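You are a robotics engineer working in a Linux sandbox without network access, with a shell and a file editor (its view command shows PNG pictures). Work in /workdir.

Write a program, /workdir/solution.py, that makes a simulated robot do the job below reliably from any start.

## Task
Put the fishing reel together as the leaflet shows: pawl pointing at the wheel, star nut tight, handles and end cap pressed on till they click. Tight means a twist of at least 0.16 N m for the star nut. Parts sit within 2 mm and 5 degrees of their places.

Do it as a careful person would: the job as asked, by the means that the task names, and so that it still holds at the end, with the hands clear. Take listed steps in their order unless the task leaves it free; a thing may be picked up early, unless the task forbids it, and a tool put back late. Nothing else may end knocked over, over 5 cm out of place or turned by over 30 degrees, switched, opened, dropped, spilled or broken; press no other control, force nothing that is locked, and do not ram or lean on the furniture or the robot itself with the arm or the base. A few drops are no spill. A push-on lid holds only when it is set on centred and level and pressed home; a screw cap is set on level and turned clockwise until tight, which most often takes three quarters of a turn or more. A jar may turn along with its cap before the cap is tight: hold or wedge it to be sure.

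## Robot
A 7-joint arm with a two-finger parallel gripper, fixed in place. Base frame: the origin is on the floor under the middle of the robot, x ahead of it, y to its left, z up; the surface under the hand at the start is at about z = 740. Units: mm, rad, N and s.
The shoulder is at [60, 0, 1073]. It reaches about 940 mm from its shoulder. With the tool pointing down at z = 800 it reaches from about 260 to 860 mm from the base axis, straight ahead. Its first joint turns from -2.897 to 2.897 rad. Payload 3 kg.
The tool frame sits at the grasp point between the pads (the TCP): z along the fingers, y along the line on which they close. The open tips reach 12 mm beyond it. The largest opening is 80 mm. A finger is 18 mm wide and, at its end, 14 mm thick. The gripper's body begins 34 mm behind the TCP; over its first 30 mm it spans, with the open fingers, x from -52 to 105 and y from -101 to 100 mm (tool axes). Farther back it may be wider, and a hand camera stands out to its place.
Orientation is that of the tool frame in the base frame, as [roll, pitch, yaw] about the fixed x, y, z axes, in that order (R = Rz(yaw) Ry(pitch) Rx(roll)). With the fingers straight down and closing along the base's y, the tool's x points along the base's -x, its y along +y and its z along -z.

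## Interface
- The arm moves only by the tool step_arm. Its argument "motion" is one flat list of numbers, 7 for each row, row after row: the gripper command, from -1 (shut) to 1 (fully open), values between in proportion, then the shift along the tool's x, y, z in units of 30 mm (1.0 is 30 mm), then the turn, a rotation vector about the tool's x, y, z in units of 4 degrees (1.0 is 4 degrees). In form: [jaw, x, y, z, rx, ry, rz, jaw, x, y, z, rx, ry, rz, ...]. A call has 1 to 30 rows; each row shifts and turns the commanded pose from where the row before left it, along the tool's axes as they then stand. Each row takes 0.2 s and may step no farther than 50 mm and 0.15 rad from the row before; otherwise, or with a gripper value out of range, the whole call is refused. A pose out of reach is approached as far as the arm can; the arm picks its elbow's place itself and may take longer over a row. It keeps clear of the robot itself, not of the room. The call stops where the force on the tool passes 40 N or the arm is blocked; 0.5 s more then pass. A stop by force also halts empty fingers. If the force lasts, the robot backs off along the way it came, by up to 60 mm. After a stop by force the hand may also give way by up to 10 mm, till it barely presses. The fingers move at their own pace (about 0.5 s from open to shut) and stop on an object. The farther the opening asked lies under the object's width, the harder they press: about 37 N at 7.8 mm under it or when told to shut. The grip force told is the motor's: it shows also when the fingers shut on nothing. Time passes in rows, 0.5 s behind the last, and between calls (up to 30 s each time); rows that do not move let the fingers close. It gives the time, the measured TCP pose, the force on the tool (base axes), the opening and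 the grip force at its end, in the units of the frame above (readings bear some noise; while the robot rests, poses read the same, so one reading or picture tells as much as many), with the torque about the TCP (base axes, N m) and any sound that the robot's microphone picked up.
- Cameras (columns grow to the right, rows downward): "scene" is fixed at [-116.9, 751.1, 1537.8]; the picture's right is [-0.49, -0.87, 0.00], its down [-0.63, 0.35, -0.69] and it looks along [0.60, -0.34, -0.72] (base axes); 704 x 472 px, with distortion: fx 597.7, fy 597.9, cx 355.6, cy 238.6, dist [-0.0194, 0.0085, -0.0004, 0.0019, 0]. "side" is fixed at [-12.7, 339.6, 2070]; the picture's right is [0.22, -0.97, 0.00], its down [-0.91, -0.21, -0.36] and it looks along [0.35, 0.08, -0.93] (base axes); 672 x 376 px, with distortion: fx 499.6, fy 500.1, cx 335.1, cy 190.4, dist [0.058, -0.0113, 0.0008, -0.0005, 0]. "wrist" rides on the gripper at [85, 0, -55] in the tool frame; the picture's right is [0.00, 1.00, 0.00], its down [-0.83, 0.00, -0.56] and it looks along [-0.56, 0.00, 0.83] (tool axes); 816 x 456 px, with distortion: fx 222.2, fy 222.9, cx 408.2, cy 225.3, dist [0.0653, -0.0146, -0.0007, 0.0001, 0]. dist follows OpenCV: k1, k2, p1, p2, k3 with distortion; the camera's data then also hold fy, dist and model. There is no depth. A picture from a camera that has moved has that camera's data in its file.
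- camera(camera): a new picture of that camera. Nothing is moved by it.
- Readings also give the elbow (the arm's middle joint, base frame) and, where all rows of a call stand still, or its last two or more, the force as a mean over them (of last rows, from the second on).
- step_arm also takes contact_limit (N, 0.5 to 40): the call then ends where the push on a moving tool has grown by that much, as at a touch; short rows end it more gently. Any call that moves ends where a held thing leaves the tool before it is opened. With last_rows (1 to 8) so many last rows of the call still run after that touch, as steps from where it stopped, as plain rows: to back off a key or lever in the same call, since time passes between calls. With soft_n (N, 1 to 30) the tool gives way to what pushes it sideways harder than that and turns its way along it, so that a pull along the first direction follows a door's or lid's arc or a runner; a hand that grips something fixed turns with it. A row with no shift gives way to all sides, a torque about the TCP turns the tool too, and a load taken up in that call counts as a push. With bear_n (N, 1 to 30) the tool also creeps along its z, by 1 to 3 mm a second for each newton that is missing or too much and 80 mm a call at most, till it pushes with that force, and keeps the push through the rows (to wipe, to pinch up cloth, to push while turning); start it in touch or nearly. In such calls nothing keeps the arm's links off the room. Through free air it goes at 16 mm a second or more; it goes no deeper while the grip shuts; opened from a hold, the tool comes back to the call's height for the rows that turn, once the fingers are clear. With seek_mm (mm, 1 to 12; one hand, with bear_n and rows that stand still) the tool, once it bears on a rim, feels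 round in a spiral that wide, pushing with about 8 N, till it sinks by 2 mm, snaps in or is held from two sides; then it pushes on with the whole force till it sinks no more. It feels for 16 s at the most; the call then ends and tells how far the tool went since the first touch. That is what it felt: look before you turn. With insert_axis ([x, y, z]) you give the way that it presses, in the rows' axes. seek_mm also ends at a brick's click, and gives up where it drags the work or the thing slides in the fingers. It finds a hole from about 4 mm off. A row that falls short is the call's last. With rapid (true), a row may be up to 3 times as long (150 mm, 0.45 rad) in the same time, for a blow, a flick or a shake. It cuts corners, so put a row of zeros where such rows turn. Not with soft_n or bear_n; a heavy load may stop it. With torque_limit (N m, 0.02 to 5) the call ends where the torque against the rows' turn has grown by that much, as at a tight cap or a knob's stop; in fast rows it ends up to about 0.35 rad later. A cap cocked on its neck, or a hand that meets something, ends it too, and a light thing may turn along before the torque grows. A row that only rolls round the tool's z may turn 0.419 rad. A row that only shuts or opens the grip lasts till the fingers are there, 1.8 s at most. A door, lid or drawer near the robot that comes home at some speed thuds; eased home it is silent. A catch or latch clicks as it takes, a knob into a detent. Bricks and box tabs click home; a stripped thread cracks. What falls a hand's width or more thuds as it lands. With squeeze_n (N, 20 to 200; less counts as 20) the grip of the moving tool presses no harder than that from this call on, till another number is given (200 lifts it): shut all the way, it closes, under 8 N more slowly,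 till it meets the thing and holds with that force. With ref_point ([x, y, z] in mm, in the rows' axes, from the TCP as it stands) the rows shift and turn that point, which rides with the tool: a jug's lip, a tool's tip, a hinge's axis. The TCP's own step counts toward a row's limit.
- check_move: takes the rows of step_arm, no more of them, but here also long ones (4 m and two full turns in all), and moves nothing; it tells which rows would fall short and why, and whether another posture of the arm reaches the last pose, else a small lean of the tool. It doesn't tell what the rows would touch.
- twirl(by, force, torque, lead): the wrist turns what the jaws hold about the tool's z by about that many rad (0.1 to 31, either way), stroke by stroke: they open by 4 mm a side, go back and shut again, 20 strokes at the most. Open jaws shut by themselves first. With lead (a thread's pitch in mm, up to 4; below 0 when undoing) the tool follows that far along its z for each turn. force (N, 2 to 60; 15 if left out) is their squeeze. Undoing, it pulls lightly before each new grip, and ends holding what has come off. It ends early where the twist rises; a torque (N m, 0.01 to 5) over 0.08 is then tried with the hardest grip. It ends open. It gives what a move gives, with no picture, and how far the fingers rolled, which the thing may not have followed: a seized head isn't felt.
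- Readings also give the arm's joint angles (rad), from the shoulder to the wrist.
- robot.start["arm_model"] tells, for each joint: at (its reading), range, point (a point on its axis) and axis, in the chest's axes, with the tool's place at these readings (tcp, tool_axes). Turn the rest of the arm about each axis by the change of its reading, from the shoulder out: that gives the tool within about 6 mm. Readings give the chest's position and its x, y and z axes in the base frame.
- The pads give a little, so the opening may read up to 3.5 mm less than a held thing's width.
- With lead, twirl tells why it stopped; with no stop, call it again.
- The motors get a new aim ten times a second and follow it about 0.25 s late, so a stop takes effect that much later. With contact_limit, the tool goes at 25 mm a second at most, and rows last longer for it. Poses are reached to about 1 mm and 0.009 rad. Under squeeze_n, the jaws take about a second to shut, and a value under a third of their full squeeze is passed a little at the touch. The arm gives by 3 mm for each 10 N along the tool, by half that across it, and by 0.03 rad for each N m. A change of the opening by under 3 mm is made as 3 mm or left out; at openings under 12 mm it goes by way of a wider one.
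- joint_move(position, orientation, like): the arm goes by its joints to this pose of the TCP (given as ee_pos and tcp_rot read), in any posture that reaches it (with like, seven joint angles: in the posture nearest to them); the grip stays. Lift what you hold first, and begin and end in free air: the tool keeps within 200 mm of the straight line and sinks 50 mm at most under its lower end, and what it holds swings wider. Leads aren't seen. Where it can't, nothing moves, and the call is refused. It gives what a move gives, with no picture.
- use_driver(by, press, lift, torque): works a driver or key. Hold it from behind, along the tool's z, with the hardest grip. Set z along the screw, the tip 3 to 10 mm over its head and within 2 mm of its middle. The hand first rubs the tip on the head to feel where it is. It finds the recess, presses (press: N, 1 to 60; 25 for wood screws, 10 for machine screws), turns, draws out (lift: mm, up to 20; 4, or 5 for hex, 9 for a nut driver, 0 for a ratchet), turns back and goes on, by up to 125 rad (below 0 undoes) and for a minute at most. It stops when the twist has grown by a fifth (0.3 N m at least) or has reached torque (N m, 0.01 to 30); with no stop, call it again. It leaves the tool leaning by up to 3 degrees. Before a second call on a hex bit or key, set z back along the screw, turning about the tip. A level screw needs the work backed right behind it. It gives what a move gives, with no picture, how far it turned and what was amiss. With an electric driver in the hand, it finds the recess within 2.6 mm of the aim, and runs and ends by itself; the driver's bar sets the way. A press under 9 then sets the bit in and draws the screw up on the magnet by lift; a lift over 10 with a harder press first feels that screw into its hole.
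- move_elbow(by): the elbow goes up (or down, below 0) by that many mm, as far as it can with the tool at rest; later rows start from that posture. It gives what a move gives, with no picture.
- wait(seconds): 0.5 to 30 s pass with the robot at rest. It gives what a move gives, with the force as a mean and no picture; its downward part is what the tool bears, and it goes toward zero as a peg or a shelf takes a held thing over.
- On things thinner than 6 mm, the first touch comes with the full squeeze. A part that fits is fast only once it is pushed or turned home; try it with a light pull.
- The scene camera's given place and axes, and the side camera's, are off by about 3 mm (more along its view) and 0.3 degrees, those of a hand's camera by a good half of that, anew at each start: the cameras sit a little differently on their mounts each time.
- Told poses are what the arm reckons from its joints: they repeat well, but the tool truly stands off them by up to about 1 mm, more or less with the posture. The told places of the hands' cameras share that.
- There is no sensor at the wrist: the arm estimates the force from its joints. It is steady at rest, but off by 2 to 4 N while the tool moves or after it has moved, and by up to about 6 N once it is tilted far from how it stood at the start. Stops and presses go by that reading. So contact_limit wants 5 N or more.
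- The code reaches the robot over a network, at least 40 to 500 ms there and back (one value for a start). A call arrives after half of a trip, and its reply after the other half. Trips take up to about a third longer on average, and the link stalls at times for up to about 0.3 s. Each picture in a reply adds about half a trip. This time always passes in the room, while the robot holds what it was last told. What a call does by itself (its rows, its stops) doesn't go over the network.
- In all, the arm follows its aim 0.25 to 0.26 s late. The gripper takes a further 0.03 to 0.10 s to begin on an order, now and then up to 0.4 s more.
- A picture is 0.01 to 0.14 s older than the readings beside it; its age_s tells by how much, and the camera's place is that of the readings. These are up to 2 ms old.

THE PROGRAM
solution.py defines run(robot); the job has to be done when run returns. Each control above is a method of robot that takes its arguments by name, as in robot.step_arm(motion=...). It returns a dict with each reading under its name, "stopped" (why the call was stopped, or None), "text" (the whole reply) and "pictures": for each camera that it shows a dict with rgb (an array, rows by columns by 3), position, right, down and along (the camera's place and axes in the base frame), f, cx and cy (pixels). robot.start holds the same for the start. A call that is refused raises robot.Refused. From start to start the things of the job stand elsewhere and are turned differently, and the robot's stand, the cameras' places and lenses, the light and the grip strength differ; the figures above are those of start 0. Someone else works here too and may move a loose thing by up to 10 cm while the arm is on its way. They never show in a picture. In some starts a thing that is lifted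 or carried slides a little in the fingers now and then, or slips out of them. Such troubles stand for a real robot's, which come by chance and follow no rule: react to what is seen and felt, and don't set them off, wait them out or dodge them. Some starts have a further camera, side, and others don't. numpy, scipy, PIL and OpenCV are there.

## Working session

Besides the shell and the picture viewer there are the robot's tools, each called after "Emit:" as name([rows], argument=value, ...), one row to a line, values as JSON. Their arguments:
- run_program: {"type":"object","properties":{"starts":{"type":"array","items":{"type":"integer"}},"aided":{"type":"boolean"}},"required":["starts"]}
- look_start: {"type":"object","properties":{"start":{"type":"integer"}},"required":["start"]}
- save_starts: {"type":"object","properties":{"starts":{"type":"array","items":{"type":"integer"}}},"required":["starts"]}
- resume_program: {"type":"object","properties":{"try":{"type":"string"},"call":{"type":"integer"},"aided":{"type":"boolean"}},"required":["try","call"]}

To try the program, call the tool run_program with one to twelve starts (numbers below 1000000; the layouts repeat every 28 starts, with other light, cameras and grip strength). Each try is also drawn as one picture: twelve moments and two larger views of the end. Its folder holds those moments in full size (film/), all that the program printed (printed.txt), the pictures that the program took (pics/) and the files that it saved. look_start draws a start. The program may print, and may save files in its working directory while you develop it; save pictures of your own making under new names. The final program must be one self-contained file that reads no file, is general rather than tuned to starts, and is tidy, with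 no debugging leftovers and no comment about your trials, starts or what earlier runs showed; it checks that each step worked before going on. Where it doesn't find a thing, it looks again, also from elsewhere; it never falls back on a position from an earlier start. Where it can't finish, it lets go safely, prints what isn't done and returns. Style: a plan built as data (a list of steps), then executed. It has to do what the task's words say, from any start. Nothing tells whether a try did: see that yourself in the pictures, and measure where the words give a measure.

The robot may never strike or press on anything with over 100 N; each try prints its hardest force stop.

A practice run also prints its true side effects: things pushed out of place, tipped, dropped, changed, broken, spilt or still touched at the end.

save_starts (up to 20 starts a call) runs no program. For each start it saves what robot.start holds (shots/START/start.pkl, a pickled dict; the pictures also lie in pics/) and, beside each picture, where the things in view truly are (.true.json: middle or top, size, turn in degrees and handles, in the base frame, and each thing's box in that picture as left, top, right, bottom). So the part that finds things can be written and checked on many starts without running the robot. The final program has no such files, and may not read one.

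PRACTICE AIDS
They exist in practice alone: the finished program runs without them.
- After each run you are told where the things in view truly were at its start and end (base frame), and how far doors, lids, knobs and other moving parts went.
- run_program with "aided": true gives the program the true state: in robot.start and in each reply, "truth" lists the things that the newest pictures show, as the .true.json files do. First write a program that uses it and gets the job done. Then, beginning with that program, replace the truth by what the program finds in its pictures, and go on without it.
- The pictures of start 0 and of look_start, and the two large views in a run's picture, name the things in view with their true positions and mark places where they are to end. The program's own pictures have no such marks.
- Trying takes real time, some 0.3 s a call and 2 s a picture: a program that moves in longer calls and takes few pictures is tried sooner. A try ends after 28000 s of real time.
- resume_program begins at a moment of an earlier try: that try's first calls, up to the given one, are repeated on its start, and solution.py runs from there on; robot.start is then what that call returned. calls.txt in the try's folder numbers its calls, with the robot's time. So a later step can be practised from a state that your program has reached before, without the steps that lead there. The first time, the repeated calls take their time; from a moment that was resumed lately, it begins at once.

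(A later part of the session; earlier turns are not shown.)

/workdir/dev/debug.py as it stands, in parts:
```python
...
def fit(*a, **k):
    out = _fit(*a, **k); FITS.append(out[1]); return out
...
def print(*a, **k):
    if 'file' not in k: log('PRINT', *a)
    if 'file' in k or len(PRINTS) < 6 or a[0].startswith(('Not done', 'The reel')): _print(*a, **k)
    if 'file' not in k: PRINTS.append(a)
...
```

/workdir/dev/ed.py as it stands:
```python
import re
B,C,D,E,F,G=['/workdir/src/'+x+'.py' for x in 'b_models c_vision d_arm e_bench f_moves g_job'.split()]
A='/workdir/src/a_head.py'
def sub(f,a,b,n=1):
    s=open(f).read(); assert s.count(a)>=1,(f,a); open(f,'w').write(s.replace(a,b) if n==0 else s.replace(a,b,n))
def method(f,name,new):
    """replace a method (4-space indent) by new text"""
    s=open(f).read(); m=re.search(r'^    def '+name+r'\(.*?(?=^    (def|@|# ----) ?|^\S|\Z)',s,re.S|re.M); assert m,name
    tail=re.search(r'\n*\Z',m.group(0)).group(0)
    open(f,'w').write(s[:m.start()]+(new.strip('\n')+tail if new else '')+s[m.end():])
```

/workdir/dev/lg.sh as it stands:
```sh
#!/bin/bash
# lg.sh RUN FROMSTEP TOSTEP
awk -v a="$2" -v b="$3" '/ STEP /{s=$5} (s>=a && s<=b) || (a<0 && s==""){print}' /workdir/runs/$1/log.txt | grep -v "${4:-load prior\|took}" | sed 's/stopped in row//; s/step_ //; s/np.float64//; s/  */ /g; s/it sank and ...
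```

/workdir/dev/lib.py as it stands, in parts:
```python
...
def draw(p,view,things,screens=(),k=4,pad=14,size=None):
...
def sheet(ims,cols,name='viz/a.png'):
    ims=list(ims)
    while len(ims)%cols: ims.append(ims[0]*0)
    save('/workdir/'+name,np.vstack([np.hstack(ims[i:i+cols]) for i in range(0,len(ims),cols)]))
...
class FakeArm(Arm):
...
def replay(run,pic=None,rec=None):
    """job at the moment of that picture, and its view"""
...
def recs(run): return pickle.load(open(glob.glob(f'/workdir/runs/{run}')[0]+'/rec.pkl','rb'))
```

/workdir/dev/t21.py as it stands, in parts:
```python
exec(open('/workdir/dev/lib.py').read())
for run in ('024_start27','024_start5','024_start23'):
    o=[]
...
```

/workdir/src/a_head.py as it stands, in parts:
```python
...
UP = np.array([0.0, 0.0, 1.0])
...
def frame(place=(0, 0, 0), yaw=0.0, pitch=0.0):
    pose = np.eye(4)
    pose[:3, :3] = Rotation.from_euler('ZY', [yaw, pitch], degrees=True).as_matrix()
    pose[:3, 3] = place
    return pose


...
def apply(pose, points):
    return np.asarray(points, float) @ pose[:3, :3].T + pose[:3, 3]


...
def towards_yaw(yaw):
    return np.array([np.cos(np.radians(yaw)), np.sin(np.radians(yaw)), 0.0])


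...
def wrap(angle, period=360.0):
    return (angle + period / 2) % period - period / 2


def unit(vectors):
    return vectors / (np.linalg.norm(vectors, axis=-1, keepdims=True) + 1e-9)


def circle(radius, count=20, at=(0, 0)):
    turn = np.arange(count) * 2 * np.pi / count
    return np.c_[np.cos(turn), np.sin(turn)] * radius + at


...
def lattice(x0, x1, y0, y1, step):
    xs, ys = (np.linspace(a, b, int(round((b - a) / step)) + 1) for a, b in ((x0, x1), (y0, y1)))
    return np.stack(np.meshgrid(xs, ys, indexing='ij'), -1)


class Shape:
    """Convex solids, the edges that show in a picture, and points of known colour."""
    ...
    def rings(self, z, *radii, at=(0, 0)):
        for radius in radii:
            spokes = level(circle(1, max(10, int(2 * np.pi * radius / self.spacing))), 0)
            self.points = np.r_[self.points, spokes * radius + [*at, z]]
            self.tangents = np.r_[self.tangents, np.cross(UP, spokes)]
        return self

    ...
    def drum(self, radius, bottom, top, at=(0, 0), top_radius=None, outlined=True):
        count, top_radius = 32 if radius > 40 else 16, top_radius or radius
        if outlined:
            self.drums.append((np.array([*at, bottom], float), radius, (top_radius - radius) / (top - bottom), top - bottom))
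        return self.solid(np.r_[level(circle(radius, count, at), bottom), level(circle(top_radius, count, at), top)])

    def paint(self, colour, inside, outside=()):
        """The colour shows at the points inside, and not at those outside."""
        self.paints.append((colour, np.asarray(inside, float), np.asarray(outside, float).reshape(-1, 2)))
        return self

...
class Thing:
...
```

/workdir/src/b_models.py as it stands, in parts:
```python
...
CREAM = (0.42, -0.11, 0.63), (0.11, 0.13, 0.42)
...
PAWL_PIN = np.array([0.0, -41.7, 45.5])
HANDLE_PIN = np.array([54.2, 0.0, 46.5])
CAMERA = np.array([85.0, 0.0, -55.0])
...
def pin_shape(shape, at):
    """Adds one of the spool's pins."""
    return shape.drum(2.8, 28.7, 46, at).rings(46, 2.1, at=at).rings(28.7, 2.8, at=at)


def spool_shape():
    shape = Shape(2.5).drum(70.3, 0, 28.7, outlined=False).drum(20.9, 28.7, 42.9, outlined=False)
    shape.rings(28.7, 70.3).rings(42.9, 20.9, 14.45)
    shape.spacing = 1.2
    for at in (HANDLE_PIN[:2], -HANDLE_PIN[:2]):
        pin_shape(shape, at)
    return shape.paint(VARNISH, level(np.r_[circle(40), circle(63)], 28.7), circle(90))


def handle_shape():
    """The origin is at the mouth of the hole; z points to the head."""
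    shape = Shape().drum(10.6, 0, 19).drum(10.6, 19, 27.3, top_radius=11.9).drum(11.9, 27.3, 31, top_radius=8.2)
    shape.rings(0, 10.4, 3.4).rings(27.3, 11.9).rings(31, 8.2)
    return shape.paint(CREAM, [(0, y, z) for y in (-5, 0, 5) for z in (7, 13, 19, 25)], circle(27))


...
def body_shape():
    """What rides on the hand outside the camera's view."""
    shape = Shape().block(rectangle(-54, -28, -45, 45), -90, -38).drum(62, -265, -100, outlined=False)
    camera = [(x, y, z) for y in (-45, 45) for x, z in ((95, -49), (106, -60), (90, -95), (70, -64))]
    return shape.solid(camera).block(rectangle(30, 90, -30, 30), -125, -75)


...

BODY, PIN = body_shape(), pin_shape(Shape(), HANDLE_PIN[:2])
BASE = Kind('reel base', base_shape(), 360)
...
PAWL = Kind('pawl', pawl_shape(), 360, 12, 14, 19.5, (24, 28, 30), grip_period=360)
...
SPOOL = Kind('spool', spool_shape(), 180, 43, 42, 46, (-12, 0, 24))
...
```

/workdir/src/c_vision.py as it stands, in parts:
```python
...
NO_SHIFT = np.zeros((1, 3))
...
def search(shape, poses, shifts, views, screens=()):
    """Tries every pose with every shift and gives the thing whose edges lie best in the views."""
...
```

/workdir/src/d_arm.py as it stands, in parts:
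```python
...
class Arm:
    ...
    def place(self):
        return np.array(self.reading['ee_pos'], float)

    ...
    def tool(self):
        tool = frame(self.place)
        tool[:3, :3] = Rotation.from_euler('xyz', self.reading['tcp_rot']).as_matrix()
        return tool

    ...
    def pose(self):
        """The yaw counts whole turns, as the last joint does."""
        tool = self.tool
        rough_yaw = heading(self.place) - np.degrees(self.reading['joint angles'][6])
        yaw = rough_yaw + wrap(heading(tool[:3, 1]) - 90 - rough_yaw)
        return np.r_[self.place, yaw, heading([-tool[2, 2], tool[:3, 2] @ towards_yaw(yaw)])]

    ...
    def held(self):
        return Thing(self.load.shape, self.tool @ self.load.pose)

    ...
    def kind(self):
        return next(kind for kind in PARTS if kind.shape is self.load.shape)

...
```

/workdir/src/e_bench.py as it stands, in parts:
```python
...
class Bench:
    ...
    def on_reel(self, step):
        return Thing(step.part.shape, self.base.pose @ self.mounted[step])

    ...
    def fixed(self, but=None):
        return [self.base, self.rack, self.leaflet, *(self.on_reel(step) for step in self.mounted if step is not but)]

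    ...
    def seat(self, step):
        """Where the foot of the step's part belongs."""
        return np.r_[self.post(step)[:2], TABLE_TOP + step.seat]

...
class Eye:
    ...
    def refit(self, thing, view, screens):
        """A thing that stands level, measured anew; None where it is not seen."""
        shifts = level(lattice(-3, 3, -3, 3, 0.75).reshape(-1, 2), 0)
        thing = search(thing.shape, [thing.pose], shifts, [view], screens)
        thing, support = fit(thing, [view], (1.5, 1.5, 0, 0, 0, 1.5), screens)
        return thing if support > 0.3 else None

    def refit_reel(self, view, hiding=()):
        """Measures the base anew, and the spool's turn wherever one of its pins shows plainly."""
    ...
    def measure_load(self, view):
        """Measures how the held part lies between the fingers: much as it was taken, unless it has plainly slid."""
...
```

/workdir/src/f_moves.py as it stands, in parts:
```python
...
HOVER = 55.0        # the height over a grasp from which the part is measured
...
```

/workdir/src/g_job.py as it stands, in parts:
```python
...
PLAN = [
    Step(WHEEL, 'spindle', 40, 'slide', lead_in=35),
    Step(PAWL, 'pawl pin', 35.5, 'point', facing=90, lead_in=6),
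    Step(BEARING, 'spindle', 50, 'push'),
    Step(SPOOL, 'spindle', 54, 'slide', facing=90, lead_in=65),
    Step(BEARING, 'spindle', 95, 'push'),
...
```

View /workdir/viz/a.png

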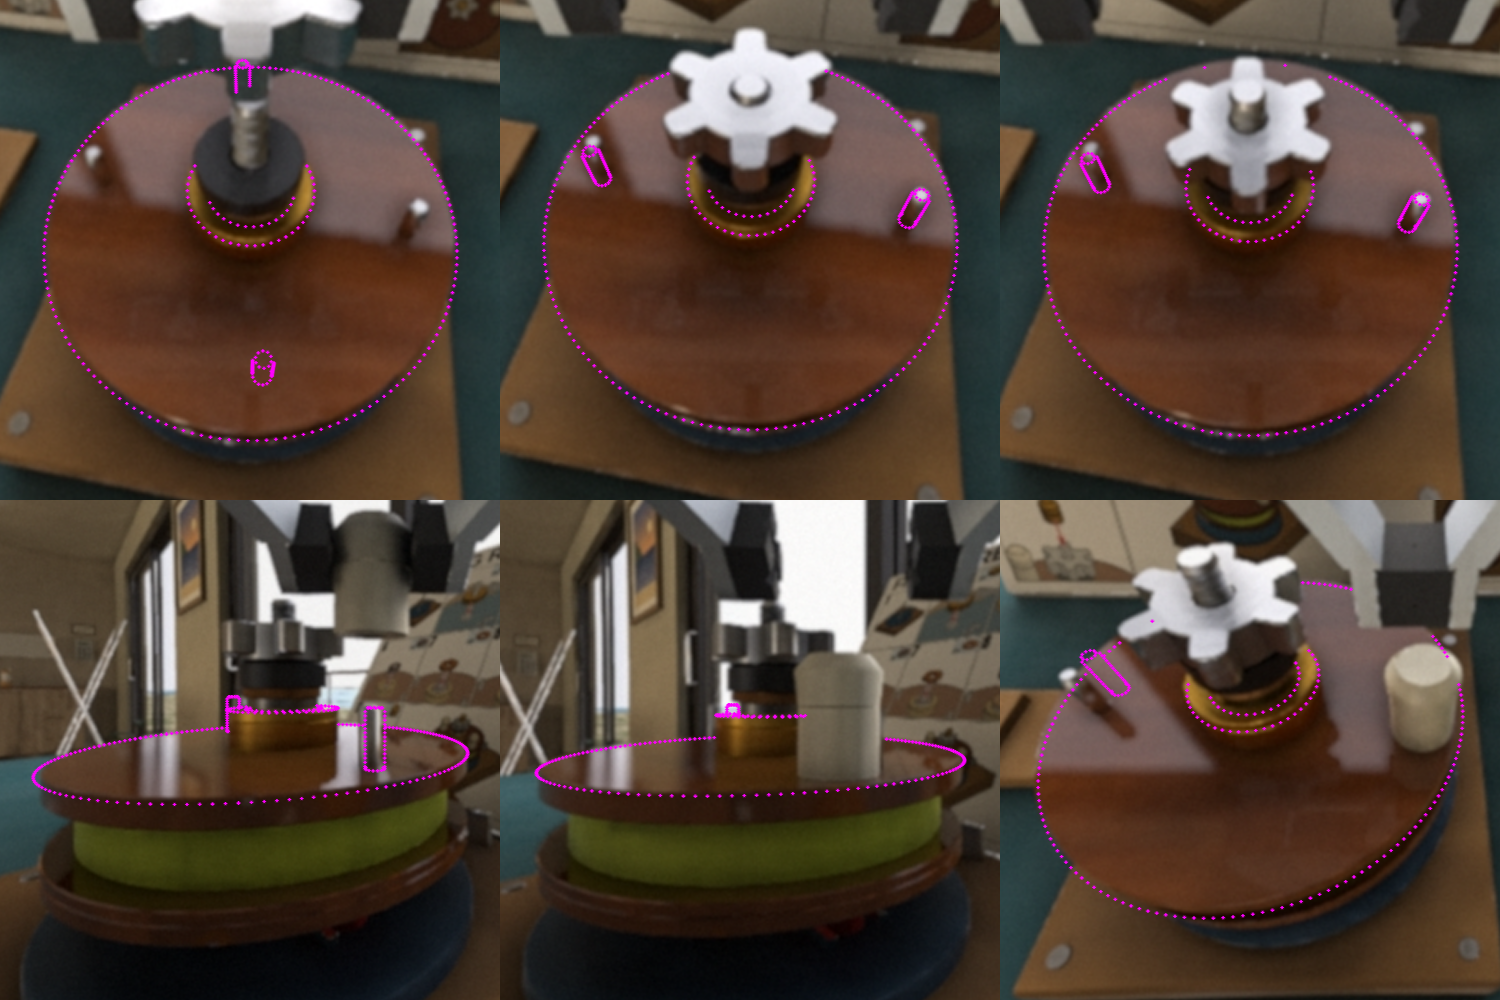

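```bash
cd /workdir && W=170 dev/lg.sh 025_start45 5 5 "took" | head -24; W=170 dev/lg.sh 025_start33 5 5 "took" | head; cat > dev/t23.py <<'E'
from lib import *
ims=[]
for a in sys.argv[1:]:
    run,pic=a.split(':'); j,v=replay(run,int(pic)); b=j.bench
    ims.append(draw(v.p,v,[j.arm.held],[],size=380,pad=30)); p=j.arm.load.place
    j.eye.measure_load(v); print(a,p,j.arm.load.place,j.arm.pose)
    ims.append(draw(v.p,v,[j.arm.held],[],size=380,pad=30))
sheet(ims,4)
E
```

```text
143 p22 262s STEP 5 washer on the spindle
143 p22 262s plan grasp None (True,)
143 p22 262s plan grasp None (False,)
144 p22 262s plan viewing [694.9 246.2 793.5 0. 0. ] 
146 p23 267s measure washer 0.9 [695.1 246.4 756.1] lean 26 ERR [0.1 0.4 0.1] tilt 26
147 p23 267s plan grasp [695.1 249.9 766. 90.7 -26.3] (True,)
149 p24 272s measure washer 0.8 [694.9 245.7 756. ] lean 25 ERR [-0.1 -0.3 -0. ] tilt 26
150 p24 272s plan grasp [694.9 249.1 766.2 89.6 -25.5] (True,)
155 p24 279s plan mounting [647.4 19.6 856.1 10. -0.2] 
157 p25 284s load prior [-1.5 0. 13.1]
157 p25 284s load [0.79, 0.73] [-3.6 0. 13.2] [650.2 20.3 903.9] lean 0 ERR [ 2.2 0.3 -0.1] tilt 0
157 p25 284s base [648.7 19.8 740. ] -0.3 [89.9]
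159 p25 289s [644.9 19.3 892.3] F [-1.6 -0.3 1.7] w 28.8 8: TOUCH 
159 p25 289s seek from [-0.2 0.1 -0.9]
160 p25 299s [636.1 18.9 862.3] F [-0.7 -1. 2.2] w 28.2 3: SANK 
160 p25 299s release [ -9.1 -0.3 -30.9]
163 p26 301s base [647.4 20. 740. ] -0.2 [93.7]
163 p26 301s inspect 0.32 None None
164 p26 301s plan viewing [647.4 20. 926. 0. 0. ] 
166 p27 305s base [648.8 20. 740. ] -0.2 [93.7]
166 p27 305s inspect 0.19 None None
166 p27 305s PRINT washer on the spindle: the part is not on its post
167 p27 305s plan viewing [648.8 20. 926. 0. 0. ] 
169 p28 308s base [649. 20.2 740. ] -0.2 [93.7]
378 p49 768s STEP 5 washer on the spindle
379 p49 768s plan grasp [790.5 340.8 765.9 15. 24. ] (True,)
381 p50 773s measure washer 0.78 [791.7 340.6 757. ] lean 0 ERR [1.7 0.6 0. ] tilt 0
382 p50 773s plan grasp [791.7 340.6 765. 15. 24. ] (True,)
387 p50 780s plan mounting [749.1 120.2 852.2 10. 24.3] 
389 p51 785s load prior [3. 0. 8.7]
389 p51 785s load [0.21, 0.79] [ 1.1 -0. 8.8] [752.2 121.7 905.4] lean 0 ERR [3.2 0.7 0.4] tilt 0
389 p51 785s base [749.9 120.2 740. ] -0.2 [90.9]
396 p51 794s [747.3 120.6 889.2] F [-1.5 1.8 2.5] w 28.1 9: TOUCH 
396 p51 794s seek from [-0.1 0.8 0.7]
```

```bash
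cd /workdir/dev && python3 t23.py 025_start33:51 025_start45:25 025_start33:45 025_start33:16
```

```text
025_start33:51 [3.   0.   8.74] [ 1.15 -0.03  8.76] [749.7  121.3  911.9    9.71  24.12]
025_start45:25 [-1.53  0.   13.06] [-3.62  0.04 13.21] [646.6   19.6  915.1   10.18   0.11]
025_start33:45 [ 5.94  0.   12.79] [ 4.16  0.43 13.03] [749.5  119.2  916.4    9.9   24.12]
025_start33:16 [ 4.52  0.   13.14] [ 3.57 -0.06 12.89] [748.6  120.3  915.8   10.14  20.  ]
```

View /workdir/viz/a.png

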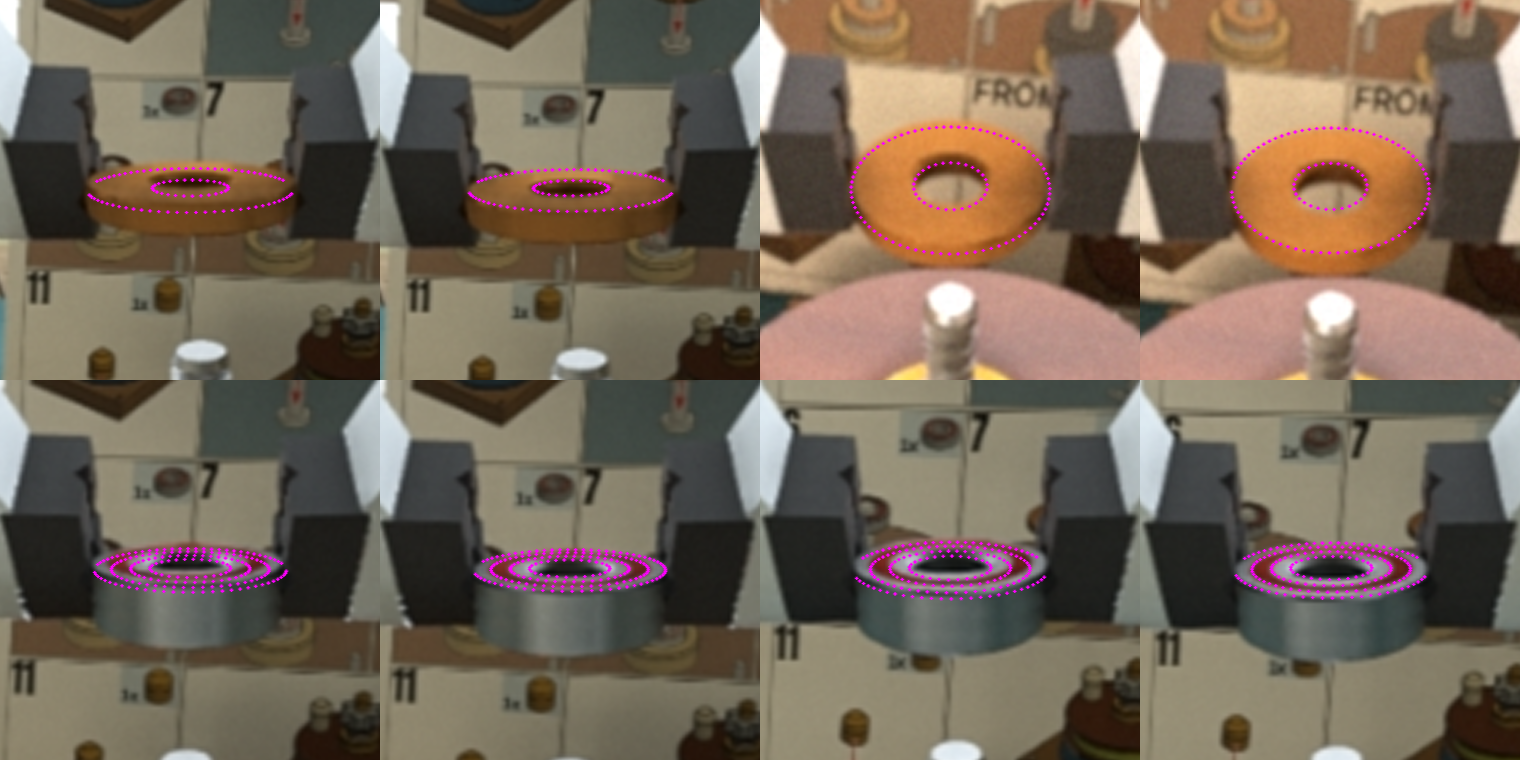

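```bash
cd /workdir/dev && cat > t24.py <<'E'
from lib import *
rows=[]
for d in sorted(glob.glob('/workdir/runs/02[2-5]_start*')):
    run=d.split('/')[-1]
    try: R=recs(run)
    except Exception: continue
    prev=None
    for r in R:
        if r['tag']!='look': continue
        if r['load'] and prev is not None and not prev['load']:
            j,v=replay(run,r['pic']); kind=j.arm.kind; key=kind.name.split()[-1]
            T=[t for t in r['truth'] if t['name'].endswith(key)]
            if T:
                pa=FakeArm(prev); held=j.arm.held; tool=j.arm.tool
                eye=CAMERA+pa.tool[:3,:3].T@(UP*HOVER); los=unit(tool[:3,:3]@(j.arm.load.place-eye)*1.0)
                cen=lambda t:apply(t.pose,[6.5 if kind is PAWL else 0,0,{SPOOL:47}.get(kind,kind.height)/2])
                t=min(T,key=lambda t:np.linalg.norm(t['centre']-cen(held))); fw=towards_yaw(j.arm.pose[3])
                b=j.bench.base; a=np.radians(round(b.yaw/5)*5); Rz=frame(yaw=np.degrees(a))[:3,:3]; tb=Rz@((Rz.T@b.place/10).round()*10)
                j.eye.refit_reel(v,[held]); berr=(j.bench.base.place-tb)@fw
                y=tool[:3,1]; los=unit(los-y*(los@y)); ax=np.c_[los,y,np.cross(los,y)]; ax0=np.c_[unit(tool[:3,0]*[1,1,0]),y,UP]
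                out=[]
                turned=[held.pose@frame(yaw=turn) for turn in (range(-21,22,3) if kind.period>90 else [0])]
                def est(axes,grid,slack):
                    th=search(kind.shape,turned,grid.reshape(-1,2)@axes.T[::2],[v]); th,q=fit(th,[v],slack,(),axes); return (cen(th)-t['centre'])@fw,q
                e0=(cen(held)-t['centre'])@fw
                e1=est(ax0,lattice(-2,2,-1.5,1,.5),(1,.3,.3,0,.3,2))
                e2=est(ax,lattice(-2.5,2.5,-.5,.5,.5),(1.5,.3,.3,0,.3,2))
                sl=unit(held.place-v.eye); sl=unit(sl-y*(sl@y)); ax2=np.c_[sl,y,np.cross(sl,y)]
                e3=est(ax2,lattice(0,0,-2.5,2.5,.5),(3,.3,2,0,2,2))
                e4=est(ax2,lattice(0,0,-2.5,2.5,.5),(.15,.3,2,0,1,2))
                rows.append((key,run[-7:],j.arm.pose[4],berr,e0,*e1,*e2,*e3,*e4))
        prev=r
pickle.dump(rows,open('/tmp/rows.pkl','wb'))
for k in sorted(set(r[0] for r in rows)):
    X=np.array([r[2:] for r in rows if r[0]==k]); E=X[:,[1,2,3,5,7,9]]
    print(k,len(X),'mean',E.mean(0),'sd',E.std(0),'q',X[:,[4,6,8,10]].mean(0)); 
    print('   rel rms',np.sqrt(((E[:,1:]-E[:,:1])**2).mean(0)),'max',np.abs(E[:,1:]-E[:,:1]).max(0))
for r in rows:
    if r[0] in('washer','bearing'): print(r[0][:4],r[1],np.array(r[2:]).round(1))
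E
python3 t24.py
```

```text
bearing 19 mean [-0.14  0.    0.96  0.7   1.05  0.13] sd [0.67 0.63 0.7  0.64 0.86 0.69] q [0.82 0.82 0.82 0.8 ]
   rel rms [0.71 1.31 1.09 1.48 0.71] max [1.69 2.24 1.8  2.78 1.28]
cap 1 mean [-0.01  0.41  1.95  1.04  0.61  0.42] sd [0. 0. 0. 0. 0. 0.] q [0.62 0.64 0.67 0.68]
   rel rms [0.42 1.95 1.05 0.61 0.43] max [0.42 1.95 1.05 0.61 0.43]
collar 7 mean [-0.64 -0.35  0.91  0.4   0.34 -0.09] sd [0.37 0.46 0.46 0.43 0.5  0.45] q [0.66 0.68 0.67 0.68]
   rel rms [0.6  1.63 1.11 1.07 0.74] max [0.9  2.12 1.48 1.54 1.07]
handle 23 mean [ 0.45 -0.46  0.75  0.97  0.52 -0.41] sd [0.75 0.94 0.77 0.87 1.17 0.99] q [0.48 0.48 0.54 0.47]
   rel rms [1.5  1.19 1.3  1.31 1.46] max [3.78 2.71 3.08 3.74 3.73]
nut 7 mean [-0.72  0.19  1.    0.81  0.86  0.53] sd [0.42 0.86 0.52 0.58 0.51 0.76] q [0.9  0.9  0.91 0.9 ]
   rel rms [1.31 1.8  1.69 1.7  1.49] max [2.25 2.49 2.37 2.35 2.66]
pawl 8 mean [ 0.05 -0.08  0.88  0.45 -1.43 -0.21] sd [0.89 0.8  0.67 0.54 0.47 0.84] q [0.53 0.51 0.53 0.54]
   rel rms [0.79 1.09 1.05 1.67 0.76] max [1.41 1.89 1.84 2.59 1.62]
spool 8 mean [-0.43  0.53  0.15  0.17  0.16  0.29] sd [0.61 0.61 0.6  0.59 0.61 0.6 ] q [0.69 0.7  0.7  0.68]
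   rel rms [1.25 0.81 0.83 0.8  0.88] max [2.86 1.39 1.49 1.32 1.5 ]
washer 8 mean [-0.62  0.37  2.12  1.13  1.58  0.69] sd [0.7  0.76 0.68 0.44 0.83 0.77] q [0.74 0.75 0.76 0.74]
   rel rms [1.19 2.8  1.9  2.47 1.52] max [1.61 3.53 2.76 3.94 2.16]
wheel 9 mean [-0.11 -0.69  1.1   0.5   1.25 -0.2 ] sd [0.56 0.76 0.53 0.57 0.47 0.7 ] q [0.68 0.66 0.68 0.65]
   rel rms [0.9  1.27 0.84 1.41 0.56] max [1.96 1.84 1.72 1.83 1.07]
bear start23 [-0.1  0.2 -0.2 -0.1  0.9 -0.2  0.9  0.1  0.9 -0.1  0.9]
bear start23 [ 0.1 -0.3  0.3  0.8  0.9  0.8  0.9  1.2  0.9  0.6  0.9]
wash start23 [ 0.3 -0.4  0.6  2.5  0.7  1.5  0.7  2.3  0.8  0.8  0.7]
bear start27 [-0.1 -0.9 -0.6 -0.1  0.9  0.1  0.9 -0.6  0.9 -0.6  0.9]
bear start27 [-0.4 -1.  -1.3  0.5  0.9 -0.4  0.9 -0.2  0.9 -1.   0.8]
wash start27 [-0.1 -1.2 -0.   1.7  0.7  1.2  0.7  1.6  0.7  0.3  0.7]
bear _start5 [20.3 -0.  -0.7  1.4  0.7  1.   0.7  1.9  0.6 -0.8  0.6]
bear _start5 [24.   0.1 -0.9  1.5  0.5  1.4  0.5  2.8  0.6 -1.1  0.5]
wash _start5 [23.9 -0.2 -0.5  1.6  0.8  0.4  0.7 -0.2  0.7 -0.5  0.7]
bear start33 [20.   0.7  0.9  1.7  0.7  1.1  0.7  1.3  0.7  1.2  0.7]
bear start33 [-0.3  0.5  0.1  0.5  0.9  0.4  0.9  0.3  0.9  0.3  0.9]
bear start33 [0.2 0.4 0.5 1.4 0.9 0.8 0.9 0.7 0.9 0.8 0.9]
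bear start33 [ 0.   0.7 -0.3  0.8  0.9  0.1  0.9  0.3  0.9  0.3  0.9]
bear start33 [24.1  0.2  0.3  2.   0.7  0.7  0.7  1.7  0.6  0.6  0.6]
wash start33 [24.1 -0.   1.6  3.3  0.8  1.   0.8  1.5  0.8  1.8  0.8]
bear start36 [11.9  0.5  0.8  0.8  0.9  1.3  0.9  1.7  0.9  1.   0.9]
bear start36 [19.9  0.2  1.1  2.4  0.7  1.7  0.7  2.2  0.7  1.3  0.7]
wash start36 [16.1  0.1  1.6  2.9  0.8  1.8  0.8  2.   0.8  1.8  0.8]
bear start40 [ 0.2 -1.   0.3  0.6  0.9  0.8  0.9  1.1  0.9  0.1  0.9]
bear start40 [ 3.7 -1.8 -0.1  0.4  0.9 -0.1  0.9  0.4  0.9 -0.5  0.9]
wash start40 [ 3.7 -1.9 -0.4  1.1  0.8  0.6  0.8  1.   0.8 -0.   0.8]
bear start45 [ 0.3 -0.4 -0.2  0.1  0.9  0.3  0.9  0.7  0.9  0.2  0.9]
bear start45 [ 0.1 -0.8 -0.4  0.7  0.9  0.4  0.9  1.   0.9  0.   0.9]
wash start45 [ 0.1 -1.3  0.1  2.2  0.7  1.4  0.7  2.6  0.7  0.8  0.7]
bear start54 [12.1  0.1  0.7  1.8  0.8  1.9  0.8  1.4  0.8  0.6  0.8]
bear start54 [20.3  0.1 -0.4  1.2  0.6  1.5  0.6  1.8  0.6 -0.4  0.5]
wash start54 [ 0.  -0.1  0.   1.8  0.7  1.2  0.7  1.9  0.7  0.5  0.7]
```

```bash
cd /workdir/dev && cat > t25.py <<'E'
from lib import *
from multiprocessing import Pool
AL=(1,.3,.1)
def one(d):
    run=d.split('/')[-1]; rows=[]
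    try: R=recs(run)
    except Exception: return []
    prev=None; est=None
    for r in R:
        if r['tag']!='look' or r['step'] is None: continue
        j,v=replay(run,r['pic']); b=j.bench
        if np.hypot(*(j.arm.place-b.base.place)[:2])<85:
            if est is None: est=[b.base.place.copy() for a in AL]; n=0
            th=j.eye.refit(b.base,v,[*b.fixed()[1:],*([j.arm.held] if j.arm.load else [])]); fw=towards_yaw(j.arm.pose[3])
            if th:
                n+=1
                for e,a in zip(est,AL):
                    ch=th.place-e; a=max(a,1/n) if j.arm.pose[4]<35 or a==1 else 0; e+=ch-(1-a)*fw*(ch@fw)
            if r['load'] and prev is not None and not prev['load']:
                kind=j.arm.kind; key=kind.name.split()[-1]; T=[t for t in r['truth'] if t['name'].endswith(key)]
                if T:
                    held=j.arm.held; tool=j.arm.tool
                    cen=lambda t:apply(t.pose,[6.5 if kind is PAWL else 0,0,{SPOOL:47}.get(kind,kind.height)/2])
                    t=min(T,key=lambda t:np.linalg.norm(t['centre']-cen(held)))
                    Rz=frame(yaw=round(b.base.yaw/5)*5)[:3,:3]; tb=Rz@((Rz.T@b.base.place/10).round()*10)
                    y=tool[:3,1]; ax0=np.c_[unit(tool[:3,0]*[1,1,0]),y,UP]
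                    turned=[held.pose@frame(yaw=turn) for turn in (range(-21,22,3) if kind.period>90 else [0])]
                    def E(axes,grid,slack):
                        th=search(kind.shape,turned,grid.reshape(-1,2)@axes.T[::2],[v]); th,q=fit(th,[v],slack,(),axes); return (cen(th)-t['centre'])@fw,cen(th)[2]-t['centre'][2],cen(th)[2]-cen(held)[2],q
                    rows.append((key,run[-7:],j.arm.pose[4],*[(e-tb)@fw for e in est],(cen(held)-t['centre'])@fw,*E(ax0,lattice(0,0,-3,3,.5),(.1,.3,2,0,1,2)),*E(ax0,lattice(0,0,-3,3,.5),(.3,.3,2,0,1,2))))
        prev=r
    return rows
rows=sum(Pool(8).map(one,sorted(glob.glob('/workdir/runs/02[2-5]_start*'))),[])
for k in sorted(set(r[0] for r in rows)):
    X=np.array([r[2:] for r in rows if r[0]==k]); B=X[:,1:4]; L=X[:,[4,5,9]]
    print(k,len(X),'base',B.mean(0),B.std(0),'load',L.mean(0),L.std(0),'zerr',X[:,6].mean().round(2),X[:,6].std().round(2),'dz',X[:,7].mean().round(2),X[:,7].std().round(2),'q',X[:,[8,12]].mean(0))
    D=L[:,:,None]-B[:,None,:]; print('   rms',np.sqrt((D**2).mean(0)).round(1).tolist(),'max',np.abs(D).max(0).round(1).tolist())
E
nproc; time python3 t25.py
```

```text
2
bearing 19 base [-0.14  0.08  0.14] [0.67 0.63 0.64] load [0.   0.03 0.12] [0.63 0.62 0.62] zerr 0.15 0.49 dz 0.2 0.53 q [0.8 0.8]
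   rms [[0.7, 0.8, 0.8], [0.7, 0.8, 0.8], [0.7, 0.8, 0.8]] max [[1.7, 1.4, 1.7], [1.7, 1.5, 1.6], [1.7, 1.6, 1.6]]
cap 1 base [-0.01  0.11  0.2 ] [0. 0. 0.] load [0.41 0.43 0.47] [0. 0. 0.] zerr -0.23 0.0 dz -0.03 0.0 q [0.67 0.67]
   rms [[0.4, 0.3, 0.2], [0.4, 0.3, 0.2], [0.5, 0.4, 0.3]] max [[0.4, 0.3, 0.2], [0.4, 0.3, 0.2], [0.5, 0.4, 0.3]]
collar 7 base [-0.64 -0.45 -0.13] [0.37 0.55 0.62] load [-0.35 -0.27 -0.07] [0.46 0.44 0.42] zerr 0.3 0.33 dz 0.32 0.17 q [0.67 0.67]
   rms [[0.6, 0.5, 0.6], [0.6, 0.5, 0.6], [0.7, 0.6, 0.5]] max [[0.9, 1.0, 1.2], [0.9, 1.1, 1.1], [1.1, 1.3, 1.1]]
handle 23 base [0.45 0.08 0.21] [0.75 0.68 0.7 ] load [-0.46 -0.53 -0.41] [0.94 1.02 1.08] zerr -0.58 1.1 dz -0.52 1.1 q [0.46 0.47]
   rms [[1.5, 1.3, 1.4], [1.6, 1.4, 1.4], [1.5, 1.4, 1.4]] max [[3.8, 3.4, 3.4], [3.9, 3.5, 3.5], [3.9, 3.5, 3.5]]
nut 7 base [-0.72 -0.58 -0.23] [0.42 0.45 0.56] load [0.19 0.27 0.48] [0.86 0.82 0.71] zerr 0.29 0.59 dz 0.48 0.4 q [0.88 0.9 ]
   rms [[1.3, 1.1, 0.9], [1.3, 1.2, 0.9], [1.4, 1.3, 1.0]] max [[2.2, 2.1, 1.6], [2.3, 2.1, 1.6], [2.3, 2.2, 1.6]]
pawl 8 base [ 0.05 -0.03 -0.04] [0.89 0.57 0.55] load [-0.08 -0.22 -0.27] [0.8  0.78 0.75] zerr 0.21 0.41 dz 0.03 0.3 q [0.52 0.52]
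   rms [[0.8, 0.7, 0.7], [0.8, 0.7, 0.7], [0.8, 0.7, 0.7]] max [[1.4, 1.2, 1.2], [1.6, 1.7, 1.7], [1.6, 1.7, 1.7]]
spool 8 base [-0.43 -0.02  0.15] [0.61 0.54 0.57] load [0.53 0.45 0.24] [0.61 0.62 0.56] zerr 0.61 0.42 dz 0.36 0.33 q [0.66 0.69]
   rms [[1.3, 0.8, 0.7], [1.2, 0.8, 0.8], [0.9, 0.6, 0.6]] max [[2.9, 2.0, 1.7], [2.9, 1.9, 1.7], [1.8, 0.9, 0.9]]
washer 8 base [-0.62 -0.41 -0.09] [0.7  0.62 0.63] load [0.37 0.39 0.49] [0.76 0.75 0.73] zerr 0.63 0.42 dz 0.7 0.35 q [0.72 0.72]
   rms [[1.2, 1.0, 0.8], [1.2, 1.0, 0.8], [1.3, 1.1, 0.9]] max [[1.6, 1.5, 1.4], [1.6, 1.5, 1.4], [1.7, 1.5, 1.4]]
wheel 9 base [-0.11 -0.1  -0.1 ] [0.56 0.57 0.57] load [-0.69 -0.59 -0.33] [0.76 0.74 0.72] zerr 0.63 0.44 dz 0.71 0.54 q [0.63 0.65]
   rms [[0.9, 0.9, 0.9], [0.8, 0.8, 0.8], [0.7, 0.7, 0.7]] max [[2.0, 2.0, 2.0], [1.8, 1.8, 1.8], [1.5, 1.5, 1.5]]
real	0m23.381s
user	0m44.655s
sys	0m1.008s
```

```bash
cd /workdir/dev && cat > t26.py <<'E'
from lib import *
ims=[]
for a in sys.argv[1:]:
    run,pic=a.split(':'); j,v=replay(run,int(pic)); b=j.bench; st=j.step
    th=Thing(st.part.shape,frame(b.seat(st)))
    ims.append(draw(v.p,v,[th],[],size=380,pad=50))
sheet(ims,4)
E
python3 t26.py 025_start33:63 025_start33:68 025_start33:69 025_start33:67 025_start40:48 025_start40:49 025_start40:57 025_start33:62
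```

```text
(no output)
```

View /workdir/viz/a.png

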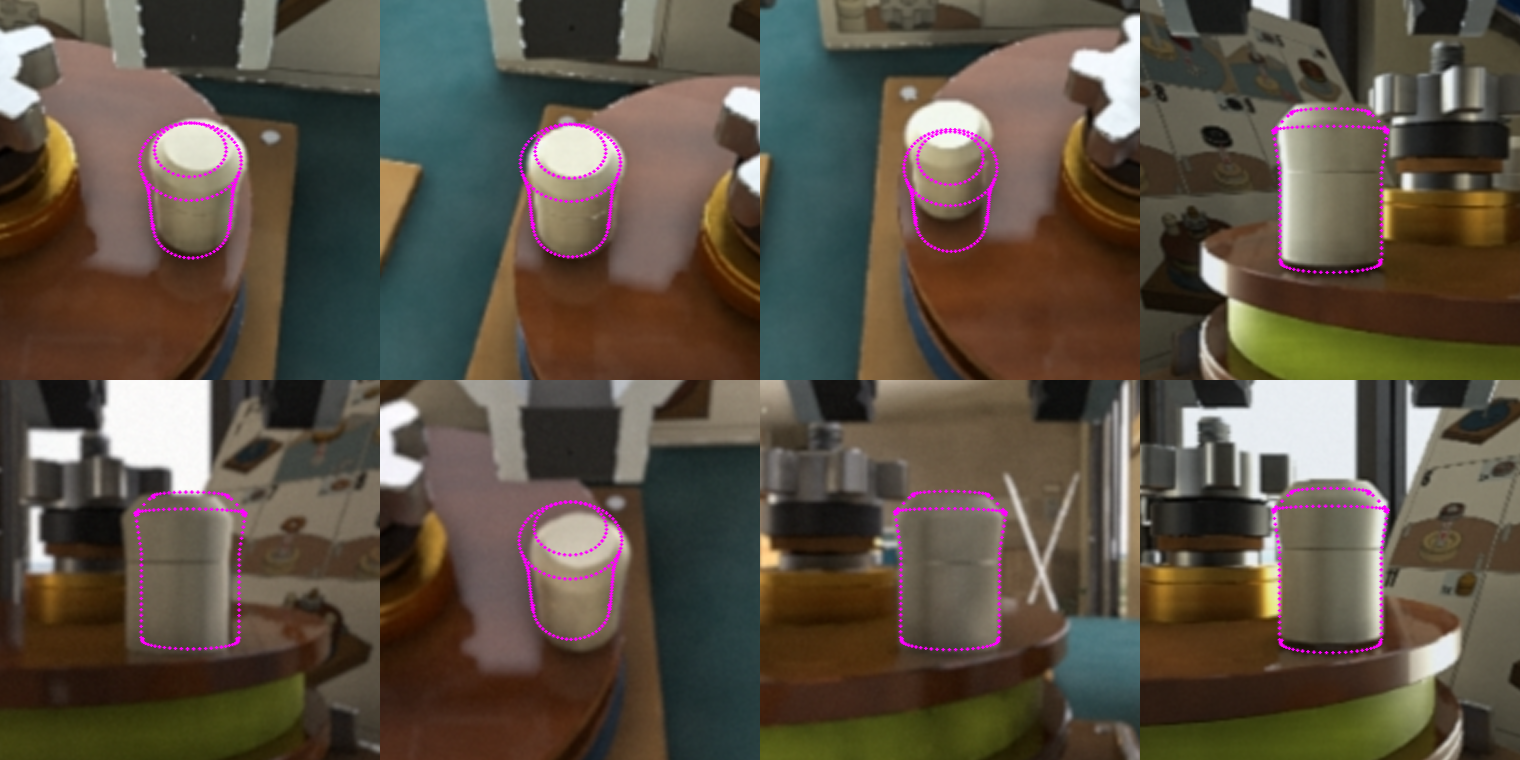

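```bash
cd /workdir/dev && cat > e1.py <<'E'
exec(open('/workdir/dev/ed.py').read())
sub(B,'''def handle_shape():
    """The origin is at the mouth of the hole; z points to the head."""
    shape = Shape().drum(10.6, 0, 19).drum(10.6, 19, 27.3, top_radius=11.9).drum(11.9, 27.3, 31, top_radius=8.2)
    shape.rings(0, 10.4, 3.4).rings(27.3, 11.9).rings(31, 8.2)
    return shape.paint(CREAM, [(0, y, z) for y in (-5, 0, 5) for z in (7, 13, 19, 25)], circle(27))
''','''def knob_shape(shape, at, foot):
    """Adds a handle that stands upright."""
    for low, high, radius, top_radius in ((0, 19, 10.6, 10.6), (19, 27.3, 10.6, 11.9), (27.3, 31, 11.9, 8.2)):
        shape.drum(radius, foot + low, foot + high, at, top_radius)
    return shape.rings(foot, 10.4, 3.4, at=at).rings(foot + 27.3, 11.9, at=at).rings(foot + 31, 8.2, at=at)


def handle_shape():
    """The origin is at the mouth of the hole; z points to the head."""
    return knob_shape(Shape(), (0, 0), 0).paint(CREAM, [(0, y, z) for y in (-5, 0, 5) for z in (7, 13, 19, 25)], circle(27))


@functools.lru_cache(maxsize=None)
def marks_shape(*covered):
    """What shows the spool's turn: its pins, and the handles on those that are covered."""
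    shape = Shape()
    for post, pin in HANDLE_PINS.items():
        knob_shape(shape, pin[:2], 30) if post in covered else pin_shape(shape, pin[:2])
    return shape
''')
sub(B,'''HANDLE_PIN = np.array([54.2, 0.0, 46.5])''','''HANDLE_PINS = {'left pin': np.array([54.2, 0.0, 46.5]), 'right pin': np.array([-54.2, 0.0, 46.5])}''')
sub(B,'''    for at in (HANDLE_PIN[:2], -HANDLE_PIN[:2]):
        pin_shape(shape, at)''','''    for pin in HANDLE_PINS.values():
        pin_shape(shape, pin[:2])''')
sub(B,'BODY, PIN = body_shape(), pin_shape(Shape(), HANDLE_PIN[:2])','BODY = body_shape()')
E
python3 e1.py; cat > t27.py <<'E'
from lib import *
from multiprocessing import Pool
def one(run):
    o=[]
    for r in recs(run):
        if r['tag']=='look' and r['step'] is not None and r['step']>=4 and r['pic']<72 and 3 in r['mounted']:
            j,v=replay(run,r['pic']); b=j.bench; T=[t for t in r['truth'] if 'spool' in t['name']]
            if not T or np.hypot(*(j.arm.place-b.base.place)[:2])>90: continue
            if run.endswith('40') and r['pic']>47 or run.endswith('45') and r['pic']>25: continue
            ty=T[0]['yaw']; sp=Thing(SPOOL.shape,frame(b.on_reel(PLAN[3]).place,b.base.yaw+90+wrap(ty-b.base.yaw-90,180)))
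            home=[PLAN[i] for i in (8,9) if i<r['step']]
            scr=[b.base]+[b.on_reel(s) for s in b.mounted if s not in home and s.part is not SPOOL]+([j.arm.held] if j.arm.load else [])
            sh=marks_shape(*[s.post for s in home]); out=[]
            for turns in (np.arange(-4,4.1,1)+.4,np.arange(-90,90,1.5)+.4,np.r_[np.arange(-90,-10,1.5),np.arange(10,90,1.5)]):
                th,q=fit(search(sh,[sp.pose@frame(yaw=t) for t in turns],NO_SHIFT,[v],scr),[v],(.5,.5,0,0,0,2),scr); out+=[q,wrap(th.yaw-ty,180)]
            o.append(f"p{r['pic']}s{r['step']}t{j.arm.pose[4]:.0f} {out[0]:.2f}/{out[1]:.1f}"+(f" W{out[2]:.2f}/{out[3]:.0f}" if abs(out[3]-out[1])>1.5 else '')+f" ({out[4]:.2f})")
    return run+' '+' | '.join(o)
print('\n'.join(Pool(2).map(one,['024_start27','024_start5','024_start23','025_start33','025_start40','025_start54','025_start45'])))
E
python3 t27.py
```

```text
024_start27 p21s4t-0 0.79/-0.1 (0.18) | p22s4t0 0.73/0.0 (0.18) | p23s4t1 0.67/-0.0 (0.10) | p25s5t-0 0.79/-0.0 (0.22) | p26s5t0 0.80/-0.2 (0.25) | p28s6t-0 0.75/0.1 (0.13) | p29s6t0 0.76/-0.1 (0.17) | p31s7t1 0.76/-0.1 (0.14) | p32s7t1 0.75/-0.2 (0.21) | p33s7t0 0.77/-0.1 (0.14) | p36s8t55 0.24/-0.6 (0.25) | p37s8t55 0.25/0.2 W0.18/-40 (0.16) | p38s8t-0 0.45/0.6 (0.02) | p39s8t0 0.68/-2.0 (0.09) | p41s9t55 0.27/0.4 W0.28/-24 (0.30) | p42s9t54 0.29/-0.0 W0.37/-12 (0.33) | p43s9t0 0.48/-1.4 (0.23) | p44s9t-0 0.53/-1.0 (0.21) | p45s9t-0 0.54/-0.8 (0.11) | p49s9t38 0.54/0.4 (0.25) | p50s9t38 0.45/0.3 (0.17) | p51s9t37 0.35/2.6 W0.50/-8 (0.30) | p52s9t-0 0.77/-1.5 (0.15) | p53s9t0 0.78/0.9 (0.07) | p54s9t0 0.78/0.5 (0.13) | p55s9t0 0.77/0.4 (0.11) | p56s9t-0 0.76/0.2 (0.12) | p57s9t-0 0.76/0.3 (0.11) | p58s9t-0 0.75/0.3 (0.13) | p59s9t0 0.75/0.3 (0.16) | p60s9t0 0.76/0.6 (0.15) | p61s9t0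 0.75/0.5 (0.15) | p62s9t-0 0.76/0.2 (0.11) | p63s9t-0 0.77/0.2 (0.09) | p64s9t-0 0.76/0.3 (0.11)
024_start5 p24s4t24 0.79/0.3 (0.25) | p25s4t24 0.64/0.2 (0.27) | p26s4t24 0.80/0.2 (0.23) | p27s4t37 0.79/0.4 (0.25) | p29s5t24 0.75/0.3 (0.22) | p30s5t24 0.80/0.5 (0.28) | p33s6t0 0.79/0.5 (0.16) | p34s6t0 0.75/0.3 (0.16) | p36s7t0 0.70/0.4 (0.10) | p37s7t0 0.67/0.2 (0.12) | p38s7t0 0.80/0.3 (0.18) | p43s8t55 0.49/0.7 (0.26) | p44s8t46 0.36/0.4 W0.34/-58 (0.33) | p45s8t0 0.24/1.0 W0.03/-22 (0.04) | p46s8t-0 0.22/1.9 W0.18/-16 (0.18) | p52s8t55 0.14/2.2 W0.25/9 (0.35) | p53s8t55 0.23/4.4 W0.25/8 (0.26) | p54s8t-0 0.05/-1.9 W0.51/-15 (0.51) | p56s8t55 0.29/0.6 W0.26/-58 (0.26) | p57s8t55 0.36/-0.8 W0.55/-68 (0.55) | p58s8t-0 0.30/0.3 W0.24/-9 (0.21) | p59s8t0 0.18/-2.4 W0.45/-73 (0.45) | p68s8t-0 0.22/-0.9 W0.27/-15 (0.26) | p69s8t38 0.34/-1.0 W0.27/-67 (0.27) | p70s8t0 0.31/0.1 W0.16/12 (0.16)
024_start23 p25s4t0 0.54/-0.2 (0.14) | p26s4t-0 0.55/0.1 (0.11) | p28s5t0 0.68/0.3 (0.26) | p29s5t0 0.61/0.2 (0.25) | p31s6t4 0.75/0.2 (0.36) | p32s6t5 0.73/0.2 (0.38) | p34s7t-0 0.54/0.1 (0.13) | p35s7t0 0.62/0.2 (0.18) | p36s7t-0 0.62/0.3 (0.22) | p39s8t55 0.46/0.7 (0.32) | p40s8t55 0.22/5.6 W0.25/-9 (0.28) | p41s8t0 0.19/4.5 W0.22/-9 (0.18) | p42s8t-0 0.17/1.5 W0.25/50 (0.22) | p45s8t55 0.09/-2.7 W0.35/15 (0.35) | p46s8t46 0.28/3.9 W0.39/8 (0.35) | p47s8t45 0.32/0.1 W0.33/9 (0.30) | p48s8t46 0.33/-0.3 (0.15) | p49s8t-0 0.46/4.7 W0.40/7 (0.21) | p50s8t0 0.05/5.4 W0.38/8 (0.29) | p51s8t0 0.11/4.3 W0.42/8 (0.29) | p57s8t55 0.23/1.1 W0.25/-15 (0.25) | p58s8t55 0.16/1.2 W0.30/17 (0.30) | p59s8t-0 0.05/4.1 W0.42/-14 (0.42) | p61s8t62 0.30/-0.6 W0.28/-23 (0.28) | p62s8t62 0.16/-1.9 W0.35/-14 (0.36) | p63s8t-0 0.20/1.5 W0.34/-14 (0.34) | p65s8t58 0.21/2.8 (0.13) | p66s8t58 0.22/-1.0 W0.37/-40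 (0.37) | p67s8t0 0.27/0.2 W0.23/13 (0.23) | p68s8t0 0.29/-1.4 (0.19) | p71s8t-32 0.24/-1.0 W0.34/-11 (0.32)
025_start33 p45s4t24 0.56/0.7 (0.20) | p46s4t24 0.53/0.1 (0.21) | p47s4t24 0.54/0.6 W0.56/-1 (0.21) | p48s4t35 0.58/-2.0 (0.19) | p49s4t17 0.70/-0.2 (0.21) | p51s5t24 0.55/0.5 W0.54/-2 (0.23) | p52s5t24 0.58/1.3 (0.31) | p54s6t-0 0.59/-0.3 (0.20) | p55s6t0 0.48/0.6 (0.29) | p57s7t0 0.60/-0.3 (0.18) | p58s7t0 0.64/-0.3 (0.16) | p59s7t0 0.61/-0.9 (0.18) | p61s8t55 0.23/0.1 W0.30/-7 (0.21) | p62s8t55 0.19/3.9 W0.25/-57 (0.25) | p63s8t0 0.52/-0.8 (0.25) | p66s9t54 0.25/-0.2 W0.30/-26 (0.31) | p67s9t55 0.33/-0.3 W0.35/89 (0.35) | p68s9t-0 0.78/0.3 (0.17) | p69s9t-0 0.82/0.8 (0.17)
025_start40 p32s4t4 0.53/0.4 (0.21) | p33s4t3 0.36/4.2 (0.15) | p36s5t4 0.42/3.3 (0.25) | p37s5t4 0.39/-2.7 (0.25) | p39s6t-0 0.39/2.5 (0.23) | p40s6t-1 0.52/2.8 (0.18) | p42s7t0 0.51/0.7 (0.22) | p43s7t0 0.44/2.8 (0.18) | p44s7t-0 0.38/2.7 (0.21) | p47s8t55 0.32/0.8 W0.41/-8 (0.32)
025_start54 p24s4t20 0.80/-0.3 (0.26) | p25s4t20 0.79/-0.2 (0.35) | p29s5t0 0.78/0.0 (0.18) | p35s5t0 0.76/0.0 (0.18) | p39s5t0 0.69/0.2 (0.17) | p45s5t0 0.81/0.1 (0.24) | p46s5t0 0.73/-0.2 (0.41) | p48s6t0 0.77/0.1 (0.23) | p49s6t-0 0.76/0.1 (0.38) | p51s7t0 0.82/0.1 (0.28) | p52s7t-0 0.79/0.0 (0.23) | p53s7t1 0.73/-0.0 (0.26) | p55s8t55 0.26/-3.7 (0.19) | p56s8t56 0.30/1.1 W0.34/-47 (0.37) | p57s8t0 0.71/-0.7 (0.16) | p59s9t62 0.15/-0.1 W0.31/-26 (0.32) | p60s9t62 0.21/4.9 W0.27/-19 (0.26) | p61s9t-0 0.74/-0.9 (0.17) | p63s10t-0 0.73/-0.3 (0.10) | p64s10t0 0.75/-0.2 (0.09) | p65s10t0 0.78/-0.3 (0.10)
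025_start45 p21s4t0 0.42/0.2 (0.22) | p22s4t-1 0.51/-0.4 (0.31) | p25s5t0 0.42/2.3 (0.30)
```

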